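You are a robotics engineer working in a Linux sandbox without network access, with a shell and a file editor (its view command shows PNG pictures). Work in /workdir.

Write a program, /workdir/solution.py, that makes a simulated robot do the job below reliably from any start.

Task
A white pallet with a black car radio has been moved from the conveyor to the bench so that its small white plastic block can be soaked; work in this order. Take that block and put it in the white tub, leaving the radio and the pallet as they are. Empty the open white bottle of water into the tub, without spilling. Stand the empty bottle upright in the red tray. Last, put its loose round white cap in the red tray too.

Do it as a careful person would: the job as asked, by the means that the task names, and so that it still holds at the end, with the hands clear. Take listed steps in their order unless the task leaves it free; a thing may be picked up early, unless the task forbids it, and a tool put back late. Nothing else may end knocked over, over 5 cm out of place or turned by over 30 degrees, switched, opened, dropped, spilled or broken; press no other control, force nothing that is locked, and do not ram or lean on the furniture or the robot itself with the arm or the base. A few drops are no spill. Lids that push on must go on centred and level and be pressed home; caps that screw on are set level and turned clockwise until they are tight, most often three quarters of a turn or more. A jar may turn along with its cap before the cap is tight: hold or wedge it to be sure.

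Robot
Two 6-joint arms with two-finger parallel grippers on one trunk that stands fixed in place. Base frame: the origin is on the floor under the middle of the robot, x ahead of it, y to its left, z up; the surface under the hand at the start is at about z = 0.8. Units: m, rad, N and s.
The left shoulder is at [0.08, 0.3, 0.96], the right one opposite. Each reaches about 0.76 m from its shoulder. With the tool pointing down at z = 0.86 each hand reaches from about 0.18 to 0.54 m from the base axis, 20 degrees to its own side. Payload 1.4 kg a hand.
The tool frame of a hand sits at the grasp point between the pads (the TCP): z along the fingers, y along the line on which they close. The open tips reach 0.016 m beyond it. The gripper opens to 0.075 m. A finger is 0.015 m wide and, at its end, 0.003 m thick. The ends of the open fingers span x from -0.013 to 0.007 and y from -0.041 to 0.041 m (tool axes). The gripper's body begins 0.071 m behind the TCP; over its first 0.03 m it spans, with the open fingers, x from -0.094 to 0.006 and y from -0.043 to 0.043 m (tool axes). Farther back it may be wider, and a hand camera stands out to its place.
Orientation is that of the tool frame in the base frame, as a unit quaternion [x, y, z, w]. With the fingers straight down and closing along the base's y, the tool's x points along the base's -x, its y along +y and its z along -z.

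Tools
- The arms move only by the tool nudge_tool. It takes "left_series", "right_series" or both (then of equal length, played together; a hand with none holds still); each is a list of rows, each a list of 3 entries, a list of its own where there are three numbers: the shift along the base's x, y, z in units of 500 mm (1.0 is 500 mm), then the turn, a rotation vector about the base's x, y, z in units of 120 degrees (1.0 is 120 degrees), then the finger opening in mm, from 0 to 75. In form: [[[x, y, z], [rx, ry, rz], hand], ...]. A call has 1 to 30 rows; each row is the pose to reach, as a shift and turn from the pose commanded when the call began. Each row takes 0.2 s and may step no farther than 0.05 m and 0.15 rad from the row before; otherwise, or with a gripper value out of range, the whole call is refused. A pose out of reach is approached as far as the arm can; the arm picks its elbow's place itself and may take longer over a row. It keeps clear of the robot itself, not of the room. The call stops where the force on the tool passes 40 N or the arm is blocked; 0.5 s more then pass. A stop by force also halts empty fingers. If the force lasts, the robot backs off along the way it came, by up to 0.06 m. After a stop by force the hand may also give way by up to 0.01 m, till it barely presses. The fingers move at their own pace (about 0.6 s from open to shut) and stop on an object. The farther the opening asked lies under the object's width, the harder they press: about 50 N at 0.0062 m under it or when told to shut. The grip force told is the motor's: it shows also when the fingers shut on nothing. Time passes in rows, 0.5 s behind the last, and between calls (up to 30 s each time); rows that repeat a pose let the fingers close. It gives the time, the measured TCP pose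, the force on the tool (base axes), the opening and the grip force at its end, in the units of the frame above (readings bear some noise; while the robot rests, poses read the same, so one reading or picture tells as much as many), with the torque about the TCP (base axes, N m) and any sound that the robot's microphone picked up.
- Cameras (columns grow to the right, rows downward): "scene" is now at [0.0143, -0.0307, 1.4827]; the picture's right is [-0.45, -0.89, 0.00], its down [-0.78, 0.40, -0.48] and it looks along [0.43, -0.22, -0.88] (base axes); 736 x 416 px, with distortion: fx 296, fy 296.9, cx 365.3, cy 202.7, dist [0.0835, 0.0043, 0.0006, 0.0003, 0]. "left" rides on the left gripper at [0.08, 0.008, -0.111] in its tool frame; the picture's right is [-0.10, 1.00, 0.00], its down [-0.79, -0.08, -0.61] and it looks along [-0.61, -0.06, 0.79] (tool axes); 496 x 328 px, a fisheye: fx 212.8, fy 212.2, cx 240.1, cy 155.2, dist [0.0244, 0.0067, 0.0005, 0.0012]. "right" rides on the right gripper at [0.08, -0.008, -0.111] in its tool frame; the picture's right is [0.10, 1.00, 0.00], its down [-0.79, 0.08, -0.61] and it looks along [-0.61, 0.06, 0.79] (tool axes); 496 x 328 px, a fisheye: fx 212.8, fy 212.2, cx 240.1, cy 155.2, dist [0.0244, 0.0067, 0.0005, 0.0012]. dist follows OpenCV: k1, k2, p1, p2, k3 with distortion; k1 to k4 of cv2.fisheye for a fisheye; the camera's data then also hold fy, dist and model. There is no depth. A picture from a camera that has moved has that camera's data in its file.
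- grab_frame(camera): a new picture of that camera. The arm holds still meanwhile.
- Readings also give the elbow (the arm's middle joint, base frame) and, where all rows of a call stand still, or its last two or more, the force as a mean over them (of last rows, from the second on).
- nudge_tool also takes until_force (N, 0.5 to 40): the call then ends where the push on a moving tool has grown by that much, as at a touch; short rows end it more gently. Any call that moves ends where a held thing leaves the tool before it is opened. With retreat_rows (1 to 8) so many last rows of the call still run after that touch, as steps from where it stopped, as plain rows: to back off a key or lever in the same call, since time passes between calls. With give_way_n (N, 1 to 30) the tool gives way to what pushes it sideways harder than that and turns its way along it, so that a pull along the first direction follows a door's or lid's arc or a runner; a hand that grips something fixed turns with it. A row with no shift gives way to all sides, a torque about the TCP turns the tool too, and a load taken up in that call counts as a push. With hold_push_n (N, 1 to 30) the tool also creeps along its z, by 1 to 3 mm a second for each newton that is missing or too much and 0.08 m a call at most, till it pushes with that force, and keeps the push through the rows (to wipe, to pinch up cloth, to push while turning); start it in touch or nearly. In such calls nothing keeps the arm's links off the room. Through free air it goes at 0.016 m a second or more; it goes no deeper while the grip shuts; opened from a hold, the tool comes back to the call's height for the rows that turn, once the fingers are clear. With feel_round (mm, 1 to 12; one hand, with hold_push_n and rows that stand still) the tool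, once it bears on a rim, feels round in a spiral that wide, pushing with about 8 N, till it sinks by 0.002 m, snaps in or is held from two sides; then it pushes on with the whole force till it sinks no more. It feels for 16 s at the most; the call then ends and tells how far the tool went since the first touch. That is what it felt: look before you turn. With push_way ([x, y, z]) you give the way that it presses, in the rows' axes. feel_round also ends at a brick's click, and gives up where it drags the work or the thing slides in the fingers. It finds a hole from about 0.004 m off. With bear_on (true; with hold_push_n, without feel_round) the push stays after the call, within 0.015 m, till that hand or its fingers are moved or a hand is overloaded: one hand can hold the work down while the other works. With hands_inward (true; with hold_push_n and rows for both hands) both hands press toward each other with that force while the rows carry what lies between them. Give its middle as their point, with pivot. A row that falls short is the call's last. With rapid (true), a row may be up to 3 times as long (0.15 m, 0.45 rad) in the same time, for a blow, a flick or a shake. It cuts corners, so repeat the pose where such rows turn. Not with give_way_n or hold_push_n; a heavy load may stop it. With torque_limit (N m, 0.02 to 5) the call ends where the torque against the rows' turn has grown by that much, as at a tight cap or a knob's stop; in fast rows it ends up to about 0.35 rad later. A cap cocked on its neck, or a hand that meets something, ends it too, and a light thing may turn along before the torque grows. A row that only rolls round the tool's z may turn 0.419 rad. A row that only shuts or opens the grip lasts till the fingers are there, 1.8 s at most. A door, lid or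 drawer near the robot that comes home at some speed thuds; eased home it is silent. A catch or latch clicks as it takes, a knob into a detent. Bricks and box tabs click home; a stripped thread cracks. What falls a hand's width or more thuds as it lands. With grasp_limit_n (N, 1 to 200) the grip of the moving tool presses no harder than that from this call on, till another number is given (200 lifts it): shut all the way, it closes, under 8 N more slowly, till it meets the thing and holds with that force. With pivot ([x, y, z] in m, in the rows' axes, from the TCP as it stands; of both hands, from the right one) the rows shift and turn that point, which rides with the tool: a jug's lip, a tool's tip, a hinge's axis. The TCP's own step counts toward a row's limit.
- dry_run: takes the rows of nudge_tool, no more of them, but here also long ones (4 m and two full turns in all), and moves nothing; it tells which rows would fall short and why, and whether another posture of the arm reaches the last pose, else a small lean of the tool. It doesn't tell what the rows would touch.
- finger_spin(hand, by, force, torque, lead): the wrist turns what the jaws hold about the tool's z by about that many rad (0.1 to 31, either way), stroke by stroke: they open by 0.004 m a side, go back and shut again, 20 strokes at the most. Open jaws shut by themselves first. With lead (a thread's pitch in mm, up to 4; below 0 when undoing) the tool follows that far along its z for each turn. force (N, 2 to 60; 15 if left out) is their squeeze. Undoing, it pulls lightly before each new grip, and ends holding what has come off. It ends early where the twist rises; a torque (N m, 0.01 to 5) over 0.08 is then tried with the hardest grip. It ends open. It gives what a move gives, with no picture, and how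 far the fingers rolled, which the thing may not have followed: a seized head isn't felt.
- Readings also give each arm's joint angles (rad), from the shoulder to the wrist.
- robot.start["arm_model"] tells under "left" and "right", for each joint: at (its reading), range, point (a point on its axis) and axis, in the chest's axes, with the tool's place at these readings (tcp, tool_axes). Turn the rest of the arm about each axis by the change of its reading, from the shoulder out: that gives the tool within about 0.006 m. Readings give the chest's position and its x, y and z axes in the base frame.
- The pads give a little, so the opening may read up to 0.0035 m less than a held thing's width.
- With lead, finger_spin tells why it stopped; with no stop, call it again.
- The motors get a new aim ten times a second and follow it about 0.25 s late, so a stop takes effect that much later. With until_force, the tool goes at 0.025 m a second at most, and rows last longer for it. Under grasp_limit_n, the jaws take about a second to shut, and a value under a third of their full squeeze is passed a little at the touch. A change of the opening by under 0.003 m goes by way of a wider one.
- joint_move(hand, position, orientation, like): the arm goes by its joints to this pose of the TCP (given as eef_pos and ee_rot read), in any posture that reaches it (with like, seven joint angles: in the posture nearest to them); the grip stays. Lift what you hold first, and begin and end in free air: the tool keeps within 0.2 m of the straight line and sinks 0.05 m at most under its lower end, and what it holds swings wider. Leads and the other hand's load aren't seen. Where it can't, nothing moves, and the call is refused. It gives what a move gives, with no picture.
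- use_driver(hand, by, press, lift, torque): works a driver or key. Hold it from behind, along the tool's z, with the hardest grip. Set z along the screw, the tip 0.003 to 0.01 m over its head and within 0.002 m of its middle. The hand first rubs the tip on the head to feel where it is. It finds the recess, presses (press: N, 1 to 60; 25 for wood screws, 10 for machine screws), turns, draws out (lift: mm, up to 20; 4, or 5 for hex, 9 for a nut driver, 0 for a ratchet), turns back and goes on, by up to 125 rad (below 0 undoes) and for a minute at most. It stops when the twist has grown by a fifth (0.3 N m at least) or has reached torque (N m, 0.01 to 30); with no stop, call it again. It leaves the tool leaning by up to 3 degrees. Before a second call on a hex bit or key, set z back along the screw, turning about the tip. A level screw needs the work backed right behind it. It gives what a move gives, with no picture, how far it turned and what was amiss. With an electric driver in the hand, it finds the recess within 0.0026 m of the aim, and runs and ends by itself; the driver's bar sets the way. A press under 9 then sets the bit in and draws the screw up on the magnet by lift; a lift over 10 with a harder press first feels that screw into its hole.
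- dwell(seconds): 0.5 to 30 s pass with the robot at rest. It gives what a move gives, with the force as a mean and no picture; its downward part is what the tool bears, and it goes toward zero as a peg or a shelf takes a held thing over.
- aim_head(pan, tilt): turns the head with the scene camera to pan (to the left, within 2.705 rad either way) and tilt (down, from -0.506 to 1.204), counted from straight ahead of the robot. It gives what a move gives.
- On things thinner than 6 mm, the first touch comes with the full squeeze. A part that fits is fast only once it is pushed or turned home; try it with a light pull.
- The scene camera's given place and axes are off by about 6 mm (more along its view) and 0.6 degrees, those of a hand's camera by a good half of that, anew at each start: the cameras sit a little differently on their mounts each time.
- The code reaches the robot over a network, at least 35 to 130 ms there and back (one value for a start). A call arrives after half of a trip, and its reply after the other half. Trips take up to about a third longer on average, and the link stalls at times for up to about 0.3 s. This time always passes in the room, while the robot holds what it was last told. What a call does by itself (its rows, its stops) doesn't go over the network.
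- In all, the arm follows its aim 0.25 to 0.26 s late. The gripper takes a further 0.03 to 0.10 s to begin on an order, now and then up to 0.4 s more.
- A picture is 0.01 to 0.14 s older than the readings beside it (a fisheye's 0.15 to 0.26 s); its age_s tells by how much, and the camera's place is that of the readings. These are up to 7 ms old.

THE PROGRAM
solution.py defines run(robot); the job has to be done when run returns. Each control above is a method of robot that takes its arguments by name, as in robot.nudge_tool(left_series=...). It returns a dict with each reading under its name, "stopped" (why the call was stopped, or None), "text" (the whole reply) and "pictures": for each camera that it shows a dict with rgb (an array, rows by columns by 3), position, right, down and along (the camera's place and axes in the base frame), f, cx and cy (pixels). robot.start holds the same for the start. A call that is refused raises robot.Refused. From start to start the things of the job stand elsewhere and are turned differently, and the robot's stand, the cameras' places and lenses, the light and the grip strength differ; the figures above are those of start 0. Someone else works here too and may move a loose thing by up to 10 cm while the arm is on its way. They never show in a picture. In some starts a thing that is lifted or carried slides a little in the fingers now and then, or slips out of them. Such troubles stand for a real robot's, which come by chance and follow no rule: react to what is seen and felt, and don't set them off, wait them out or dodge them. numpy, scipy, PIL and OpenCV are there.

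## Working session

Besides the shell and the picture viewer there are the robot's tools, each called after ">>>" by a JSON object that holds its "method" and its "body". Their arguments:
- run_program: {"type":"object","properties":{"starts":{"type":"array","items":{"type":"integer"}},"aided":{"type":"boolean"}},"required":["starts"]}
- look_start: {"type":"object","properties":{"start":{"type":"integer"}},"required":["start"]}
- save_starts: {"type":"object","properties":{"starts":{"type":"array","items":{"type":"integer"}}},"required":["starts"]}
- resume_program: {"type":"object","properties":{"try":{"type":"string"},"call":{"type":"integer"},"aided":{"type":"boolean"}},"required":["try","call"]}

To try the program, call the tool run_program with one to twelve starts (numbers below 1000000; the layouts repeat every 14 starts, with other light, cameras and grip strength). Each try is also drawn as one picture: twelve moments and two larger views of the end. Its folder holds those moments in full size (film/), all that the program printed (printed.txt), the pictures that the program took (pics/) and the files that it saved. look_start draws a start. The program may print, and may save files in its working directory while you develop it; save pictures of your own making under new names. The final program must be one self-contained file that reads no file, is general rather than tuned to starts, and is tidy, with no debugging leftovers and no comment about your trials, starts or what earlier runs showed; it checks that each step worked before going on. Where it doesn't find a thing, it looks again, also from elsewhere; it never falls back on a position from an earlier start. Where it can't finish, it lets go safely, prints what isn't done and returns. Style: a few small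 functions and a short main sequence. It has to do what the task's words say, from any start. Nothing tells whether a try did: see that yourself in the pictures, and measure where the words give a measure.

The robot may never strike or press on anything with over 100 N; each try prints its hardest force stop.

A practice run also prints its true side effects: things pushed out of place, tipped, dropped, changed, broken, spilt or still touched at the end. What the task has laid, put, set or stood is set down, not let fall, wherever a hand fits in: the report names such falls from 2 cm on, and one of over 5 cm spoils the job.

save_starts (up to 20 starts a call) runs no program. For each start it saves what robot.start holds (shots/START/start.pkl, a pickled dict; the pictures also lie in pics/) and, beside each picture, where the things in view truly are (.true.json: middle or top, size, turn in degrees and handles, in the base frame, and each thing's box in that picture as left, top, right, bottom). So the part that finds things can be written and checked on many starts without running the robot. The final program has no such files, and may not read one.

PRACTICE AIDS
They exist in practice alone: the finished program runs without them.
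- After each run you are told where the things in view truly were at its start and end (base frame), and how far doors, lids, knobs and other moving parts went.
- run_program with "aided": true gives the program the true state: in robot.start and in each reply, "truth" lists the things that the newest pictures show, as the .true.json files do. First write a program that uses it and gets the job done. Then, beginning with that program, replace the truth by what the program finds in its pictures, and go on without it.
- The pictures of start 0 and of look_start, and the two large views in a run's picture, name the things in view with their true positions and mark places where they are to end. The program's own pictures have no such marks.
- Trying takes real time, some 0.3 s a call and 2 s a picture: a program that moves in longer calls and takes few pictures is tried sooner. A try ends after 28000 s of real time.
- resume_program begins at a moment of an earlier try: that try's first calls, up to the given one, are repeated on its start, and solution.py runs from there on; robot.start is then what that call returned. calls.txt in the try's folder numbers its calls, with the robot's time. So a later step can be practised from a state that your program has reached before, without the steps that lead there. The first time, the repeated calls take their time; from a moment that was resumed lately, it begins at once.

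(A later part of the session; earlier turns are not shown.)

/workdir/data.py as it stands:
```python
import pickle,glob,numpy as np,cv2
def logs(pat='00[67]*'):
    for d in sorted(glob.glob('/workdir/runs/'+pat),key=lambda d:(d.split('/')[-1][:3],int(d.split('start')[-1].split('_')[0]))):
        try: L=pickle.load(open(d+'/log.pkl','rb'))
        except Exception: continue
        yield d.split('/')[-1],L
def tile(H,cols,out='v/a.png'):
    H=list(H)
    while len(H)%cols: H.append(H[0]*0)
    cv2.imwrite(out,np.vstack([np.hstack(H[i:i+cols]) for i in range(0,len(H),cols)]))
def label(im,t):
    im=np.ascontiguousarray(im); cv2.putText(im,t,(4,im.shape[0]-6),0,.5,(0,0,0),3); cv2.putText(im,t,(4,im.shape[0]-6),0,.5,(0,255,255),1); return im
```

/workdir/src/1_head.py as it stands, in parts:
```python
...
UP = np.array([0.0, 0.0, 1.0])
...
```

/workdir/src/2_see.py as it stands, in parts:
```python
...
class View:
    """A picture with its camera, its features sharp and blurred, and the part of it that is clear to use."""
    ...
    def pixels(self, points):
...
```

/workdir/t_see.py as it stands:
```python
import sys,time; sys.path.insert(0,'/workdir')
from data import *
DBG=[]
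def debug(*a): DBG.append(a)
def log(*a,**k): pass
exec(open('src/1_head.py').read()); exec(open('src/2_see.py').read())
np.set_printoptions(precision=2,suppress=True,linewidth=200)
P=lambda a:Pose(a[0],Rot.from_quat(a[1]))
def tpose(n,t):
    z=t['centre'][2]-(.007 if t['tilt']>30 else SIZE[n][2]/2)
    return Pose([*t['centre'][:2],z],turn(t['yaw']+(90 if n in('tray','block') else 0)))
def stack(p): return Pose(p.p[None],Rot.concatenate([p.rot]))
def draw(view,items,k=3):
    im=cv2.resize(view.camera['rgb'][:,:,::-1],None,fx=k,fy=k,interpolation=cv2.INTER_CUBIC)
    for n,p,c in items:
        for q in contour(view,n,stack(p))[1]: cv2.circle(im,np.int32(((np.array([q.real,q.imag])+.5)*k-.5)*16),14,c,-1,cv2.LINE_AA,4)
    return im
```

>>> {"method": "run_program", "body": {"starts": [200,213], "aided": true}}

```text
start 200: the program ran to its end; ended at 398 s after 182 calls; force stops 0; side effects: none; picture: runs/029_start200/film.png
truly, at the start (base frame, m): small white edge block middle [0.472, 0.142, 0.809], turned -90.0 degrees; sponge tub middle [0.463, -0.096, 0.82], turned -94.0 degrees; rinse water bottle middle [0.631, -0.109, 0.874], turned -95.0 degrees; reject tray top [0.443, -0.259, 0.804], turned 99.0 degrees; lid middle [0.4, 0.01, 0.808], turned -90.0 degrees; reject tray middle [0.443, -0.259, 0.827], turned 99.0 degrees; radio volume knob middle [0.52, 0.248, 0.855], turned to 0.0 degrees (shut 0.0, open 270.0); radio mute key middle [0.532, 0.256, 0.888], slid to -0.0 (shut 0.0, open 0.001); radio aux key middle [0.534, 0.256, 0.904], slid to -0.0 (shut 0.0, open 0.001); radio test key middle [0.53, 0.237, 0.888], slid to -0.0 (shut 0.0, open 0.001); radio fm key middle [0.536, 0.256, 0.92], slid to -0.0 (shut 0.0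, open 0.001); radio disc key middle [0.532, 0.237, 0.904], slid to -0.0 (shut 0.0, open 0.001); radio am key middle [0.534, 0.237, 0.92], slid to -0.0 (shut 0.0, open 0.001); radio lower left soft key middle [0.527, 0.211, 0.881], slid to -0.0 (shut 0.0, open 0.001); radio power key middle [0.538, 0.246, 0.936], slid to -0.0 (shut 0.0, open 0.001); radio upper left soft key middle [0.53, 0.211, 0.902], slid to -0.0 (shut 0.0, open 0.001)
truly, at the end (base frame, m): small white edge block middle [0.416, 0.148, 0.809], turned -119.0 degrees; sponge tub middle [0.463, -0.096, 0.82], turned -94.0 degrees; rinse water bottle middle [0.631, -0.109, 0.874], turned -95.0 degrees; reject tray top [0.443, -0.259, 0.804], turned 99.0 degrees; lid middle [0.4, 0.01, 0.808], turned -90.0 degrees; reject tray middle [0.443, -0.259, 0.827], turned 99.0 degrees; blue print button middle [0.434, 0.68, 0.877], slid to -0.0 (shut 0.0, open 0.002); printer lid middle [0.51, 0.71, 0.882], turned to -0.0 degrees (shut 0.0, open 110.0); label printer middle [0.476, 0.71, 0.839], turned -90.0 degrees; marker pen middle [0.405, 0.835, 0.809], turned -20.0 degrees; radio fm key middle [0.538, 0.257, 0.92], slid to -0.0 (shut 0.0, open 0.001); radio power key middle [0.539, 0.247, 0.936], slid to -0.0 (shut 0.0, open 0.001); radio aux key middle [0.536, 0.257, 0.904], slid to -0.0 (shut 0.0, open 0.001); radio mute key middle [0.533, 0.257, 0.888], slid to -0.0 (shut 0.0, open 0.001); sponge middle [0.63, 0.515, 0.816]; radio am key middle [0.536, 0.237, 0.92], slid to -0.0 (shut 0.0, open 0.001)
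truly, parts that move: radio volume knob turns from 0 (shut) to 270 (open) degrees: 0 at the start, 0 to 0 on the way, 0 at the end; radio mute key slides from 0 (shut) to 1 (open) mm: -0 at the start, -0 to -0 on the way, -0 at the end; radio aux key slides from 0 (shut) to 1 (open) mm: -0 at the start, -0 to -0 on the way, -0 at the end; radio test key slides from 0 (shut) to 1 (open) mm: -0 at the start, -0 to -0 on the way, -0 at the end; radio fm key slides from 0 (shut) to 1 (open) mm: -0 at the start, -0 to -0 on the way, -0 at the end; radio disc key slides from 0 (shut) to 1 (open) mm: -0 at the start, -0 to -0 on the way, -0 at the end; radio am key slides from 0 (shut) to 1 (open) mm: -0 at the start, -0 to -0 on the way, -0 at the end; radio lower left soft key slides from 0 (shut) to 1 (open) mm: -0 at the start, -0 to -0 on the way, -0 at the end
the block is not where it was
the block is not in the fingers
block 25 0.03 ok [0.459, 0.137, 0.809] 0 -94.0
the block is not in the fingers
block 12 0.02 ok [0.44, 0.142, 0.813] 90 -91.0
the block is not where it was
the block is not in the fingers
block -40 0.03 ok [0.416, 0.148, 0.809] 180 -119.0
the block is not where it was
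the block is not where it was
the block is not where it was
the block is not where it was
the block is not where it was
the block is not where it was
block 18 0.035 FAILED [0.416, 0.148, 0.809] 180 -119.0

start 213: the program ran to its end; ended at 319 s after 188 calls; force stops 0; side effects: radio power was pressed out of turn; picture: runs/029_start213/film.png
truly, at the start (base frame, m): small white edge block middle [0.504, 0.151, 0.809], turned 93.0 degrees; sponge tub middle [0.585, -0.072, 0.82], turned -172.0 degrees; rinse water bottle middle [0.622, -0.205, 0.874], turned -9.0 degrees; reject tray top [0.507, -0.288, 0.804], turned 180.0 degrees; lid middle [0.45, 0.01, 0.808], turned -90.0 degrees; reject tray middle [0.507, -0.288, 0.827], turned 180.0 degrees; radio volume knob middle [0.57, 0.248, 0.855], turned to 0.0 degrees (shut 0.0, open 270.0); radio mute key middle [0.582, 0.256, 0.888], slid to -0.0 (shut 0.0, open 0.001); radio aux key middle [0.584, 0.256, 0.904], slid to -0.0 (shut 0.0, open 0.001); radio test key middle [0.58, 0.237, 0.888], slid to -0.0 (shut 0.0, open 0.001); radio disc key middle [0.582, 0.237, 0.904], slid to -0.0 (shut 0.0, open 0.001); radio fm key middle [0.586, 0.256, 0.92], slid to -0.0 (shut 0.0, open 0.001); radio lower left soft key middle [0.577, 0.211, 0.881], slid to -0.0 (shut 0.0, open 0.001); radio am key middle [0.584, 0.237, 0.92], slid to -0.0 (shut 0.0, open 0.001); radio upper left soft key middle [0.58, 0.211, 0.902], slid to -0.0 (shut 0.0, open 0.001); radio power key middle [0.588, 0.246, 0.936], slid to -0.0 (shut 0.0, open 0.001)
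truly, at the end (base frame, m): small white edge block middle [0.472, 0.169, 0.807], turned 80.0 degrees; sponge tub middle [0.585, -0.072, 0.82], turned -172.0 degrees; rinse water bottle middle [0.622, -0.205, 0.874], turned -9.0 degrees; reject tray top [0.507, -0.288, 0.804], turned 180.0 degrees; lid middle [0.45, 0.01, 0.808], turned -90.0 degrees; reject tray middle [0.507, -0.288, 0.827], turned 180.0 degrees; radio eject key middle [0.588, 0.053, 0.936], slid to -0.0 (shut 0.0, open 0.001); radio number one key middle [0.584, 0.068, 0.921], slid to -0.0 (shut 0.0, open 0.001); radio number two key middle [0.585, 0.053, 0.921], slid to -0.0 (shut 0.0, open 0.001); radio number four key middle [0.582, 0.068, 0.908], slid to -0.0 (shut 0.0, open 0.001); radio upper right soft key middle [0.58, 0.088, 0.902], slid to -0.0 (shut 0.0, open 0.001); radio number three key middle [0.587, 0.038, 0.921], slid to -0.0 (shut 0.0, open 0.001); radio number five key middle [0.584, 0.053, 0.908], slid to -0.0 (shut 0.0, open 0.001); radio number seven key middle [0.581, 0.068, 0.895], slid to -0.0 (shut 0.0, open 0.001); radio number six key middle [0.585, 0.038, 0.907], slid to -0.0 (shut 0.0, open 0.001); radio number eight key middle [0.582, 0.053, 0.895], slid to -0.0 (shut 0.0, open 0.001)
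truly, parts that move: radio volume knob turns from 0 (shut) to 270 (open) degrees: 0 at the start, 0 to 0 on the way, 0 at the end; radio mute key slides from 0 (shut) to 1 (open) mm: -0 at the start, -0 to -0 on the way, -0 at the end; radio aux key slides from 0 (shut) to 1 (open) mm: -0 at the start, -0 to -0 on the way, -0 at the end; radio test key slides from 0 (shut) to 1 (open) mm: -0 at the start, -0 to -0 on the way, -0 at the end; radio disc key slides from 0 (shut) to 1 (open) mm: -0 at the start, -0 to -0 on the way, -0 at the end; radio fm key slides from 0 (shut) to 1 (open) mm: -0 at the start, -0 to -0 on the way, -0 at the end; radio lower left soft key slides from 0 (shut) to 1 (open) mm: -0 at the start, -0 to -0 on the way, -0 at the end; radio am key slides from 0 (shut) to 1 (open) mm: -0 at the start, -0 to -0 on the way, -0 at the end
the block is not in the fingers
block 25 0.03 ok [0.474, 0.148, 0.809] 0 93.0
the block is not in the fingers
the right hand does not get to its place
the right hand does not get to its place
block 12 0.02 ok [0.472, 0.169, 0.807] 45 80.0
there is no room to take the block
the right hand does not get to its place
the right hand does not get to its place
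there is no room to take the block
the right hand does not get to its place
the right hand does not get to its place
there is no room to take the block
the right hand does not get to its place
the right hand does not get to its place
the block is not where it was
the right hand does not get to its place
the right hand does not get to its place
the block is not where it was
the right hand does not get to its place
the right hand does not get to its place
the block is not where it was
the right hand does not get to its place
the right hand does not get to its place
block -40 0.03 FAILED [0.472, 0.169, 0.807] 45 80.0
```

```bash
cd /workdir && grep -v "stage\|search tub\|search tray\|search bottle\|search cap\|camera" runs/029_start213/debug.txt | sed 's/twist.*//' | cut -c1-190 | sed -n 1,62p
```

```text
  [8.2] search block 1.21 [  0.5   0.2 183.2]
  [8.2] survey {'tub': (array([ 0.58 , -0.072]), 7), 'bottle': (array([ 0.618, -0.203]), 10), 'tray': (array([ 0.502, -0.284]), 89), 'cap': (array([0.449, 0.011]), 0), 'block': (array([0.503
  [8.2] take block left merit 0.015 heading 3 lean 45
  [8.2] travel [0.05  0.049 0.05 ] [0.384 0.339 0.966]
  [22.9] sight block 1.07 change [-6.7  3.5  1.3] offset [-6.7  3.5  1.3] 
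  [25.7] sight block 1.02 change [ 2.3 -2.3 -0.7] offset [-4.4  1.2  0.6] 
  [28.9] reach [ 3.8 -1.9  5.6]
  [29.8] reach [ 0.13  -0.423 -0.523]
  [31.8] closed [ 0.13  -0.223 -0.923] 0.0494
  [33.2] reach [ -4.2   1.5 -11.6]
  [37.8] TROUBLE the block is not in the fingers
  [40.8] reach [ -3.1   2.2 -14.1]
  [41.5] travel [0.048 0.048 0.05 ] [0.355 0.368 1.014]
  [48.0] search block 1.41 [  0.5   0.1 183.1]
  [48.0] survey {'tub': (array([ 0.58 , -0.072]), 7), 'bottle': (array([ 0.618, -0.204]), -2), 'tray': (array([ 0.502, -0.284]), 90), 'cap': (array([0.449, 0.011]), 12), 'block': (array([0.4
  [48.0] DROPPED block True [0.474, 0.148, 0.809] 0 93.0
  [48.0] take block right merit 0.018 heading 3 lean 45
  [48.0] travel [0.05  0.047 0.047] [ 0.368 -0.192  0.967]
  [64.2] sight block 1.09 change [-3.5  9.7  5.9] offset [-3.5  9.7  5.9] 
  [66.6] sight block 1.11 change [-7.   0.7  0.4] offset [-10.5  10.4   6.3] 
  [69.3] sight block 1.16 change [ 0.2 -2.1  2.2] offset [-10.3   8.3   8.5] 
  [73.1] reach [-0.536 -0.311  0.43 ]
  [75.2] closed [1.7 1.6 0.8] 0.0494
  [76.7] reach [ -5.   -4.5 -20.7]
  [78.4] nudge_tool ['right hand out of reach, approached as far as the arm can: row 1 (row 1: the arm is stretched; short by 0.003 m and 0.035 rad)']
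  [79.1] nudge_tool ['right hand out of reach, approached as far as the arm can: row 1 (row 1: the arm is stretched; short by 0.019 m and 0.07 rad)']
  [80.5] nudge_tool ['heard: thud']
  [80.5] TROUBLE the block is not in the fingers
  [82.5] nudge_tool ['right hand out of reach, approached as far as the arm can: row 1 (row 1: the arm is stretched; short by 0.007 m and 0.0 rad)']
  [82.5] reach [ -0.4  -0.6 -82.3]
  [83.2] nudge_tool ['right hand out of reach, approached as far as the arm can: row 1 (row 1: the arm is stretched; short by 0.006 m and 0.0 rad)']
  [83.2] reach [ -0.1  -0.5 -66. ]
  [83.9] nudge_tool ["right hand out of reach, approached as far as the arm can: row 1 (row 1: the arm can't take that pose from this posture; short by 0.008 m and 0.0 rad)"]
  [83.9] reach [ -1.   -2.3 -57.3]
  [84.7] nudge_tool ["right hand out of reach, approached as far as the arm can: row 1 (row 1: the arm can't take that pose from this posture; short by 0.011 m and 0.0 rad)"]
  [84.7] reach [ -2.8  -4.3 -54.7]
  [84.7] TROUBLE the right hand does not get to its place
  [86.7] nudge_tool ["right hand out of reach, approached as far as the arm can: row 1 (row 1: the arm can't take that pose from this posture; short by 0.006 m and 0.0 rad)"]
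  [86.7] reach [  1.8   1.3 -68.6]
  [87.5] nudge_tool ["right hand out of reach, approached as far as the arm can: row 1 (row 1: the arm can't take that pose from this posture; short by 0.007 m and 0.0 rad)"]
  [87.5] reach [ -1.5  -1.6 -66.7]
  [88.2] nudge_tool ["right hand out of reach, approached as far as the arm can: row 1 (row 1: the arm can't take that pose from this posture; short by 0.008 m and 0.0 rad)"]
  [88.2] reach [ -2.4  -3.6 -66. ]
  [89.0] nudge_tool ["right hand out of reach, approached as far as the arm can: row 1 (row 1: the arm can't take that pose from this posture; short by 0.008 m and 0.0 rad)"]
  [89.0] reach [ -4.   -5.7 -65. ]
  [89.0] TROUBLE the right hand does not get to its place
  [90.0] search block 0.9 [ 0.8  0.  88.2]
  [90.0] survey {'tub': (array([ 0.586, -0.072]), 8), 'bottle': (array([ 0.618, -0.204]), -2), 'tray': (array([ 0.502, -0.284]), 89), 'block': (array([0.771, 0.022]), 88)} shade -0.035069376
  [101.3] survey {'tub': (array([ 0.586, -0.072]), 8), 'bottle': (array([ 0.618, -0.204]), -2), 'tray': (array([ 0.502, -0.284]), 89), 'block': (array([0.771, 0.022]), 88)} shade -0.03506937
  [103.3] survey {'tub': (array([ 0.586, -0.072]), 8), 'bottle': (array([ 0.618, -0.204]), -2), 'tray': (array([ 0.502, -0.284]), 89), 'block': (array([0.771, 0.022]), 88)} shade -0.03506937
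  [110.9] survey {'tub': (array([ 0.586, -0.072]), 8), 'bottle': (array([ 0.618, -0.204]), -2), 'tray': (array([ 0.502, -0.284]), 89), 'block': (array([0.771, 0.022]), 88), 'cap': (array([0.
  [110.9] DROPPED block True [0.472, 0.169, 0.807] 45 80.0
  [110.9] take block right merit -0.752 heading 88 lean 48
  [110.9] TROUBLE there is no room to take the block
  [113.9] nudge_tool ["right hand out of reach, approached as far as the arm can: row 1 (row 1: the arm can't take that pose from this posture; short by 0.007 m and 0.0 rad)"]
  [113.9] reach [ -1.8  -1.9 -83.7]
  [114.6] nudge_tool ["right hand out of reach, approached as far as the arm can: row 1 (row 1: the arm can't take that pose from this posture; short by 0.008 m and 0.0 rad)"]
  [114.6] reach [ -2.9  -4.7 -74.4]
  [115.4] nudge_tool ["right hand out of reach, approached as far as the arm can: row 1 (row 1: the arm can't take that pose from this posture; short by 0.012 m and 0.0 rad)"]
  [115.4] reach [ -3.2  -3.9 -70.3]
  [116.1] nudge_tool ["right hand out of reach, approached as far as the arm can: row 1 (row 1: the arm can't take that pose from this posture; short by 0.007 m and 0.0 rad)"]
  [116.1] reach [ -3.   -5.3 -63.2]
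```

View /workdir/runs/029_start213/film.png

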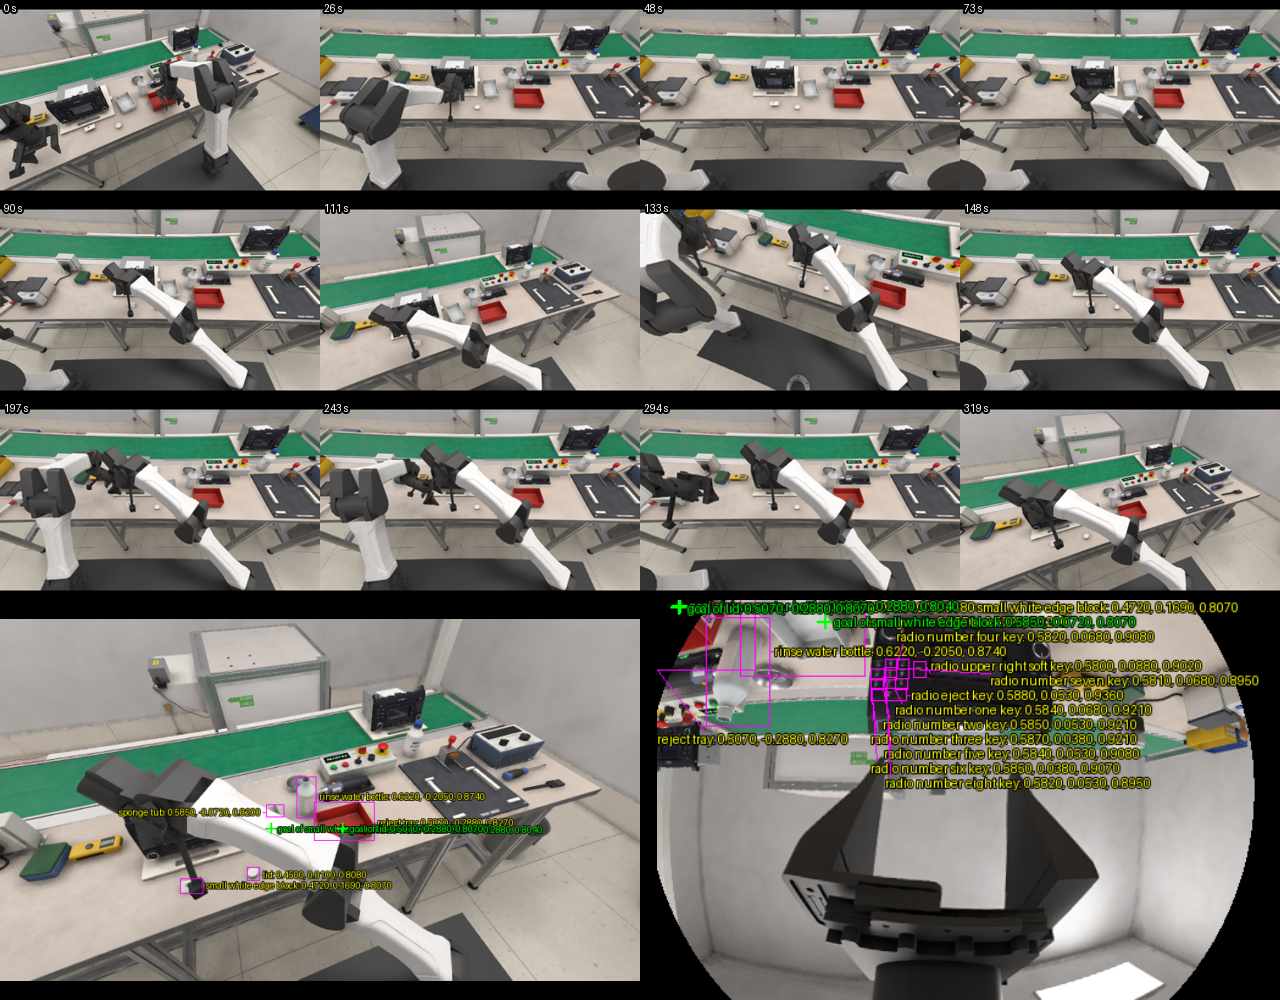

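```bash
cd /workdir && grep -v "reach\|travel\|stage\|search tub\|search tray\|search bottle\|search cap\|survey\|camera" runs/029_start200/debug.txt | sed 's/twist.*//' | awk '/ rest /{printf "%s:%s ",$3,$4; next}{print}' | cut -c1-200 | awk '/DROPPED/{n++} n>=2' | head -48
cat > t_d.py <<'EOF'
exec(open('t_see.py').read())
n,L=next(logs('029_start200')); T=[]
S=[l for l in L if l['tag'] in('sight','survey') and l['truth']['block']['tilt']==180][:8]
for l in S:
    v=View(l['pic']); sv=l['tag']=='survey'
    p=np.array(l['truth']['block']['centre']) if sv else P(l['expected']).p+.009*UP
    q=v.pixels(p[None])[0]; k=8 if sv else 3
    im=cv2.copyMakeBorder(draw(v,[] if sv else [('block',P(l['seen']),(0,255,0)),('block',P(l['expected']),(0,0,255))],k),200,200,200,200,0); x,y=int(q.real*k)+200,int(q.imag*k)+200
    T.append(label(im[y-125:y+125,x-175:x+175],'%s %d'%(l['tag'],l['clock'])))
tile(T,4)
EOF
OMP_NUM_THREADS=1 python3 t_d.py
```

```text
  [121.0] DROPPED block True [0.44, 0.142, 0.813] 90 -91.0
  [121.0] take block left merit 0.026 heading -1 lean 36
  [134.8] upright 0.73 [ 46.3 -13.3  13.3]
45:0.96 45:0.77 -90:0.92 -90:0.76 180:0.82 180:0.82   [134.8] sight block 0.96 change [-21.5   3.5 -10.4] offset [-21.5   3.5 -11.7] 
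  [144.0] upright 0.74 [ -2.9   2.7 -11.1]
45:0.94 45:0.55 -90:1.12 -90:0.86 180:0.77 180:0.77   [144.0] sight block 1.12 change [-6.9 -1.7  2.2] offset [-28.5   1.8  -9.5] 
  [153.0] upright 0.62 [ 1.8 -0.8 -6.9]
45:0.92 45:0.63 -90:0.96 -90:0.69 180:0.84 180:0.84   [153.0] sight block 0.96 change [-4.3  2.3 14.2] offset [-32.8   4.    4.7] 
  [162.3] upright 0.7 [-3.3  1.   4.5]
45:0.85 45:0.67 -90:0.97 -90:0.73 180:0.84 180:0.84   [162.3] sight block 0.97 change [-9.7  1.9  5.7] offset [-42.5   6.   10.4] 
  [171.4] upright 0.72 [-11.5   3.5   8.9]
45:0.83 45:0.7 -90:0.96 -90:0.8 180:0.85 180:0.85   [171.4] sight block 0.96 change [-2.7  0.4  0.6] offset [-45.1   6.4  11. ] 
  [171.4] TROUBLE the block is not where it was
  [188.5] search block 0.83 [ 0.421  0.143 -0.808]
  [188.5] take block left merit 0.027 heading -1 lean 36
  [202.9] upright 0.74 [35.5 -4.  18.8]
45:0.77 45:0.65 -90:0.91 -90:0.62 180:0.85 180:0.85   [202.9] sight block 0.91 change [-32.1   2.8 -22.8] offset [-32.1   2.8 -12.4] 
  [212.0] upright 0.66 [-10.1  -2.3  14.3]
45:0.95 45:0.54 -90:0.85 -90:0.63 180:0.6 180:0.6   [212.0] sight block 0.95 change [-4.   1.1  2.1] offset [-36.1   3.9 -10.2] 
  [221.8] upright 0.85 [6.4 0.7 8.7]
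45:0.97 45:0.77 -90:1.15 -90:0.79 180:0.63 180:0.63   [221.8] sight block 1.15 change [ 6.1 -1.3  7.6] offset [-30.    2.6  -2.6] 
  [230.9] upright 0.67 [ 1.5 -0.5 -3.9]
45:1.01 45:0.58 -90:1.11 -90:0.79 180:0.75 180:0.75   [230.9] sight block 1.11 change [-2.   0.3  1.5] offset [-32.    2.9  -1.1] 
  [244.2] closed [ 1.5 -1.   1.1] 0.0489
  [249.8] TROUBLE the block is not in the fingers
  [259.1] search block 0.98 [  0.4   0.1 339. ]
  [259.1] DROPPED block True [0.416, 0.148, 0.809] 180 -119.0
  [259.1] take block left merit 0.027 heading -21 lean 36
  [273.3] sight block 1.39 change [-40.6  13.3 -20.1] offset [-40.6  13.3 -21.3] 
  [273.3] TROUBLE the block is not where it was
  [283.1] search block 0.97 [  0.4   0.2 331.2]
  [283.1] take block left merit 0.027 heading -29 lean 36
  [297.0] sight block 1.43 change [-35.2  19.7 -19.9] offset [-35.2  19.7 -21. ] 
  [297.0] TROUBLE the block is not where it was
  [306.7] search block 0.99 [  0.4   0.2 330.8]
  [306.7] take block left merit 0.027 heading -29 lean 36
  [320.2] sight block 1.43 change [-36.6  21.5 -20.9] offset [-36.6  21.5 -22.1] 
  [320.2] TROUBLE the block is not where it was
  [329.7] search block 0.98 [  0.4   0.2 330.4]
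  [329.7] take block left merit 0.027 heading -30 lean 36
  [343.0] sight block 1.44 change [-35.8  19.4 -20.7] offset [-35.8  19.4 -21.8] 
  [343.0] TROUBLE the block is not where it was
  [352.6] search block 0.97 [  0.4   0.2 331.1]
  [352.6] take block left merit 0.027 heading -29 lean 36
  [365.8] sight block 1.42 change [-36.3  19.6 -20.1] offset [-36.3  19.6 -21.3] 
  [365.8] TROUBLE the block is not where it was
  [375.6] search block 0.97 [  0.4   0.1 339.5]
  [375.6] take block left merit 0.027 heading -21 lean 36
```

View /workdir/v/a.png

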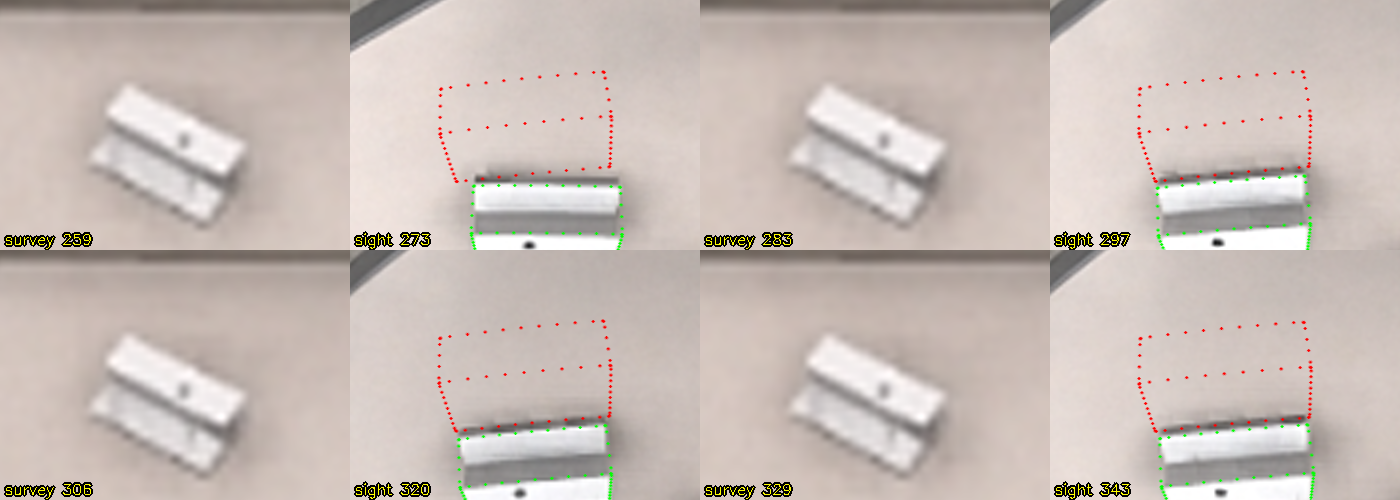

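```bash
cd /workdir && ls && wc -l src/*.py && cat src/1_head.py
```

```text
__pycache__
_extra.py
build.py
data.py
drops.py
e.py
edit1.py
ends.py
exp_base.py
mk_pour.py
old
pics
plan0.py
rep.py
resume.py
runs
seq.py.txt
shots
showhand.py
solution.py
solution_014.py
solution_dev_keep.py
solution_final1.py
solution_final2.py
src
src_011
src_012
src_013
src_019
src_021
src_022
start0
stat.py.txt
t_113.py
t_126.py
t_54.py
t_aug.py
t_aug2.py
t_b.py
t_b2.py
t_bel.py
t_bot.py
t_bot2.py
t_c.py
t_cam.py
t_cam2.py
t_cap.py
t_d.py
t_d2.py
t_e.py
t_exp.py
t_fin.py
t_fing.py
t_fm.py
t_fm2.py
t_gl.py
t_glob.py
t_hand.py
t_hb.py
t_hb2.py
t_hb3.py
t_held.py
t_l3.py
t_l4.py
t_off.py
t_pb.py
t_piv.py
t_piv2.py
t_piv3.py
t_piv4.py
t_pl.py
t_pl2.py
t_pl3.py
t_radio.py
t_rel.py
t_rm.py
t_roll.py
t_see.py
t_show.py
t_side.py
t_slide.py
t_slide2.py
t_slide3.py
t_st.py
t_tr.py
t_var.py
t_wide.py
t_x.py
testplan.py
util.py
v
x_drop.py
x_lift.py
x_pour.py
  223 src/1_head.py
  206 src/2_see.py
  275 src/3_arm.py
  308 src/4_skills.py
   51 src/9_debug.py
 1063 total
"""Soak the pallet's block: block into the tub, water over it, bottle and cap into the red tray.

The head camera maps the bench. Near a thing, the hand's own camera tells where the hand truly is on that map.
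Lengths are in metres and angles in degrees, unless noted; a thing's pose is that of the middle of its foot.
"""
import copy
import functools
from typing import Callable, NamedTuple

import cv2
import numpy as np
from scipy import ndimage
from scipy.spatial.transform import Rotation as Rot

BENCH = 0.80
UP = np.array([0.0, 0.0, 1.0])
MAP, MAP_STEP = ((0.15, 0.95), (-0.6, 0.6)), 0.004


class Shape(NamedTuple):
    size: tuple                 # along its x, y and z; the fingers close along y
    corner: float               # radius of its upright corners
    far_match: float            # a poorer fit to a picture of the whole bench is not this thing
    near_match: float           # the same for a close look
    hole: tuple = ()            # a dark spot, then the light spots that it stands out against


THINGS = {
    "tub": Shape((0.130, 0.090, 0.040), 0.010, 0.65, 0.65),
    "bottle": Shape((0.060, 0.060, 0.148), 0.030, 0.55, 0.45, ((0, 0, 0.148), (0, 0, 0.12), (0, 0, 0.1))),
    "tray": Shape((0.160, 0.110, 0.055), 0.008, 0.5, 0.5),
    "cap": Shape((0.030, 0.030, 0.016), 0.015, 0.92, 0.55),
    "block": Shape((0.026, 0.050, 0.018), 0.0005, 0.75, 0.92,
                   ((-0.004, -0.006, 0.018), (-0.004, -0.016, 0.018), (-0.004, 0.004, 0.018), (0.006, -0.006, 0.018))),
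}
SIZE = {name: np.array(shape.size) for name, shape in THINGS.items()}
ROUND, FLAT, BOXES = ("cap", "bottle"), ("cap", "block"), ("tub", "tray")
WALL = 0.004                    # thickness of a box's bottom and sides
BOTTLE_PROFILE = [(0.026, 0.0), *((0.03, z) for z in np.linspace(0.005, 0.098, 10)), (0.027, 0.108),
                  (0.018, 0.119), (0.0125, 0.125), (0.0145, 0.13), (0.012, 0.134), (0.0115, 0.148)]
BLOCK_RESTS = ((45, 0.007), (-90, 0.013), (180, 0.009))     # how else it can lie: roll, and height of its middle
OPENING = {"block": 75, "cap": 60, "bottle": 75}        # mm, on the way to each
POUR_TILTS = np.array([55, 68, 78, 85, 91, 97, 104, 111, 118, 125.0])

# In the tool frame: the spot of the pads that takes flat things, the camera, and hulls of a shut finger and the palm.
PINCH, CAMERA = np.array([-0.001, 0.0, 0.008]), np.array([0.08, 0.0, -0.111])
FINGER = np.array([(-0.013, 0, 0.018), (0.007, 0, 0.018), (0.007, 0.005, 0.018), (0.007, 0, -0.06),
                   (0.007, 0.032, -0.05), (-0.07, 0, -0.05), (-0.02, 0, 0)])
PALM = np.array([(x, y, z) for x in (-0.094, 0.006) for y in (-0.043, 0.043) for z in (-0.071, -0.1)])


class Trouble(Exception):
    """A step did not go as planned; a new look may put it right."""


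# ---------------------------------------------------------------- geometry

class Pose:
    """One rigid pose, or a stack of them."""

    def __init__(self, p, rot):
        self.p, self.rot = np.asarray(p, float), rot

    def __mul__(self, other):
        return Pose(self.p + self.rot.apply(other.p), self.rot * other.rot)

    def __getitem__(self, index):
        return Pose(self.p[index], self.rot[index])

    def inv(self):
        return Pose(-self.rot.inv().apply(self.p), self.rot.inv())

    def shifted(self, by):
        return Pose(self.p + by, self.rot)

    def points(self, local):
        return self.p[..., None, :] + np.asarray(local) @ np.swapaxes(self.rot.as_matrix(), -1, -2)

    def axis(self, index):
        return self.rot.as_matrix()[..., index]

    def yaw(self):
        x = self.axis(0)
        return np.degrees(np.arctan2(x[..., 1], x[..., 0]))

    def lean(self):
        """The angle of its z from straight down."""
        return np.degrees(np.arccos(np.clip(-self.axis(2)[..., 2], -1, 1)))


def turn(yaw, pitch=0.0):
    return Rot.from_euler("ZY", np.stack(np.broadcast_arrays(yaw, pitch), -1), degrees=True)


def tool(heading, lean):
    """Fingers closing level, leaning from straight down toward a heading."""
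    return turn(heading, 180.0 - lean)


def nodded(hand, angle):
    """The tool pose with its fingers pointing lower by an angle."""
    return Pose(hand.p, hand.rot * turn(0.0, angle))


def grid(*axes):
    return [a.ravel() for a in np.meshgrid(*axes, indexing="ij")]


def dot(a, b):
    return (a * b).sum(-1)


def scatter(spread, count):
    return np.random.default_rng(1).uniform(-1, 1, (count, len(spread))) * spread


def maximise(score, seeds, spread, rounds=12, keep=20, count=200):
    """Evolve the best of the seeds (rows) toward a peak of the score; gives the best score and its row."""
    rng = np.random.default_rng(0)
    rows, scores = seeds, score(seeds)
    for k in range(rounds):
        order = np.argsort(-scores)[:keep]
        rows, scores = rows[order], scores[order]
        a, b, c = rows[rng.integers(len(rows), size=(3, count))]
        noise = rng.standard_normal(a.shape) * rng.random((count, 1)) * spread * 0.1**(k / rounds)
        new = a + rng.choice([0.0, 0.6], (count, 1)) * (b - c) + noise
        rows, scores = np.vstack([rows, new]), np.r_[scores, score(new)]
    return scores.max(), rows[scores.argmax()]


def best(options):
    return max(options, key=lambda option: option[0])


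def cheapest_path(costs, tolls):
    """One column for each row of costs; tolls[i, j] is the price of going on from column i to column j."""
    ahead = [costs[-1]]
    for row in costs[-2::-1]:
        ahead.insert(0, row + (tolls + ahead[0]).min(1))
    path = [ahead[0].argmin()]
    for row in ahead[1:]:
        path.append((tolls[path[-1]] + row).argmin())
    return path


def interpolate(waypoints, step, angle):
    """Poses along straight lines through the waypoints, at most step and angle (rad) apart."""
    places, turns = [], []
    for a, b in zip(waypoints, waypoints[1:]):
        swing = (b.rot * a.rot.inv()).as_rotvec()
        count = int(max(np.linalg.norm(b.p - a.p) / step, np.linalg.norm(swing) / angle)) + 1
        part = np.linspace(0, 1, count + 1)[1:, None]
        places.append(a.p + part * (b.p - a.p))
        turns.append(Rot.from_rotvec(part * swing) * a.rot)
    return Pose(np.vstack(places), Rot.concatenate(turns))


def prism(across, above):
    """Signed distance to an upright solid, from the distances to its outline and to its top."""
    return np.hypot(np.maximum(across, 0), np.maximum(above, 0)) + np.minimum(np.maximum(across, above), 0)


def outline_distance(name, pose, points):
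    """Signed distance from points to a thing's outline, seen from above."""
    radius = THINGS[name].corner
    beyond = abs((points - pose.p) @ pose.rot.as_matrix()) - SIZE[name] / 2 + radius
    return prism(beyond[..., 0], beyond[..., 1]) - radius


@functools.cache
def mesh(name):
    """A thing's surface in its own frame: rings of corners from foot to top, and the planes of the bands of
    faces between them, with its bottom as the first band and its top as the last."""
    radius, ring, ways = THINGS[name].corner, [], []
    for quarter in range(4):
        a, b = SIZE[name][[quarter % 2, 1 - quarter % 2]] / 2 - radius
        side, bend = ([], np.arange(0, 90, 11.25)) if name in ROUND else (np.linspace(-b, b, 10)[1:-1], [0, 45, 90])
        ways.append(turn(90 * quarter + np.r_[np.zeros(len(side)), bend]).apply([1.0, 0, 0]))
        ring.append(turn(90.0 * quarter).apply([[a, y, 0] for y in [*side, *[b] * len(bend)]]))
    profile = BOTTLE_PROFILE if name == "bottle" else [(radius, z) for z in np.linspace(0, SIZE[name][2], 5)]
    corners = np.array([np.vstack(ring) + r * np.vstack(ways) + z * UP for r, z in profile])
    normals = np.cross(np.roll(corners, -1, 1)[:-1] - corners[:-1], np.diff(corners, axis=0))
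    normals = np.concatenate([0 * normals[:1] - UP, normals, 0 * normals[:1] + UP])
    return corners, normals, dot(normals, corners[np.r_[0, :len(corners)]])


def solid(name, pose, swell=1.0):
    return pose.points(swell * mesh(name)[0].reshape(-1, 3))


class Scene:
    """What stands on the bench, as last seen, and what has been done to it."""

    def __init__(self):
        self.things, self.clutter = {}, []
        self.set_down, self.missed, self.pours = set(), set(), 0
        self.dropped = {}                   # where each thing was when it left the fingers
        self.shade, self.dry_shade = None, None

    def inside(self, name, box):
        """Whether a thing is seen in a box, or was set down there and is seen nowhere else."""
        if name not in self.things or box not in self.things:
            return name in self.set_down
        return outline_distance(box, self.things[box], self.things[name].p) < 0

    def watered(self):
        return self.pours > 0 and self.shade > self.dry_shade + 0.06

    def free_space(self, points, **slack):
        """Distance from points to the bench and what stands on it. Slack lets them come closer to a thing."""
        height = points[..., 2] - BENCH
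        cells = [(points[..., k] - MAP[k][0]) / MAP_STEP for k in (0, 1)]
        gaps = [height + slack.get("bench", 0.012)]
        for top, across in self.clutter:
            gaps.append(prism(ndimage.map_coordinates(across, cells, order=1, mode="nearest"), height - top))
        for name, pose in self.things.items():
            across, above = outline_distance(name, pose, points), height - SIZE[name][2]
            if name == "bottle":
                gap = np.minimum(prism(across, above + 0.035), prism(across + 0.013, above)) - 0.006
            else:
                gap = prism(abs(across + WALL / 2) - WALL / 2 if name in BOXES else across, above)
            gaps.append(gap + slack.get(name, 0))
        return np.min(gaps, axis=0)
```

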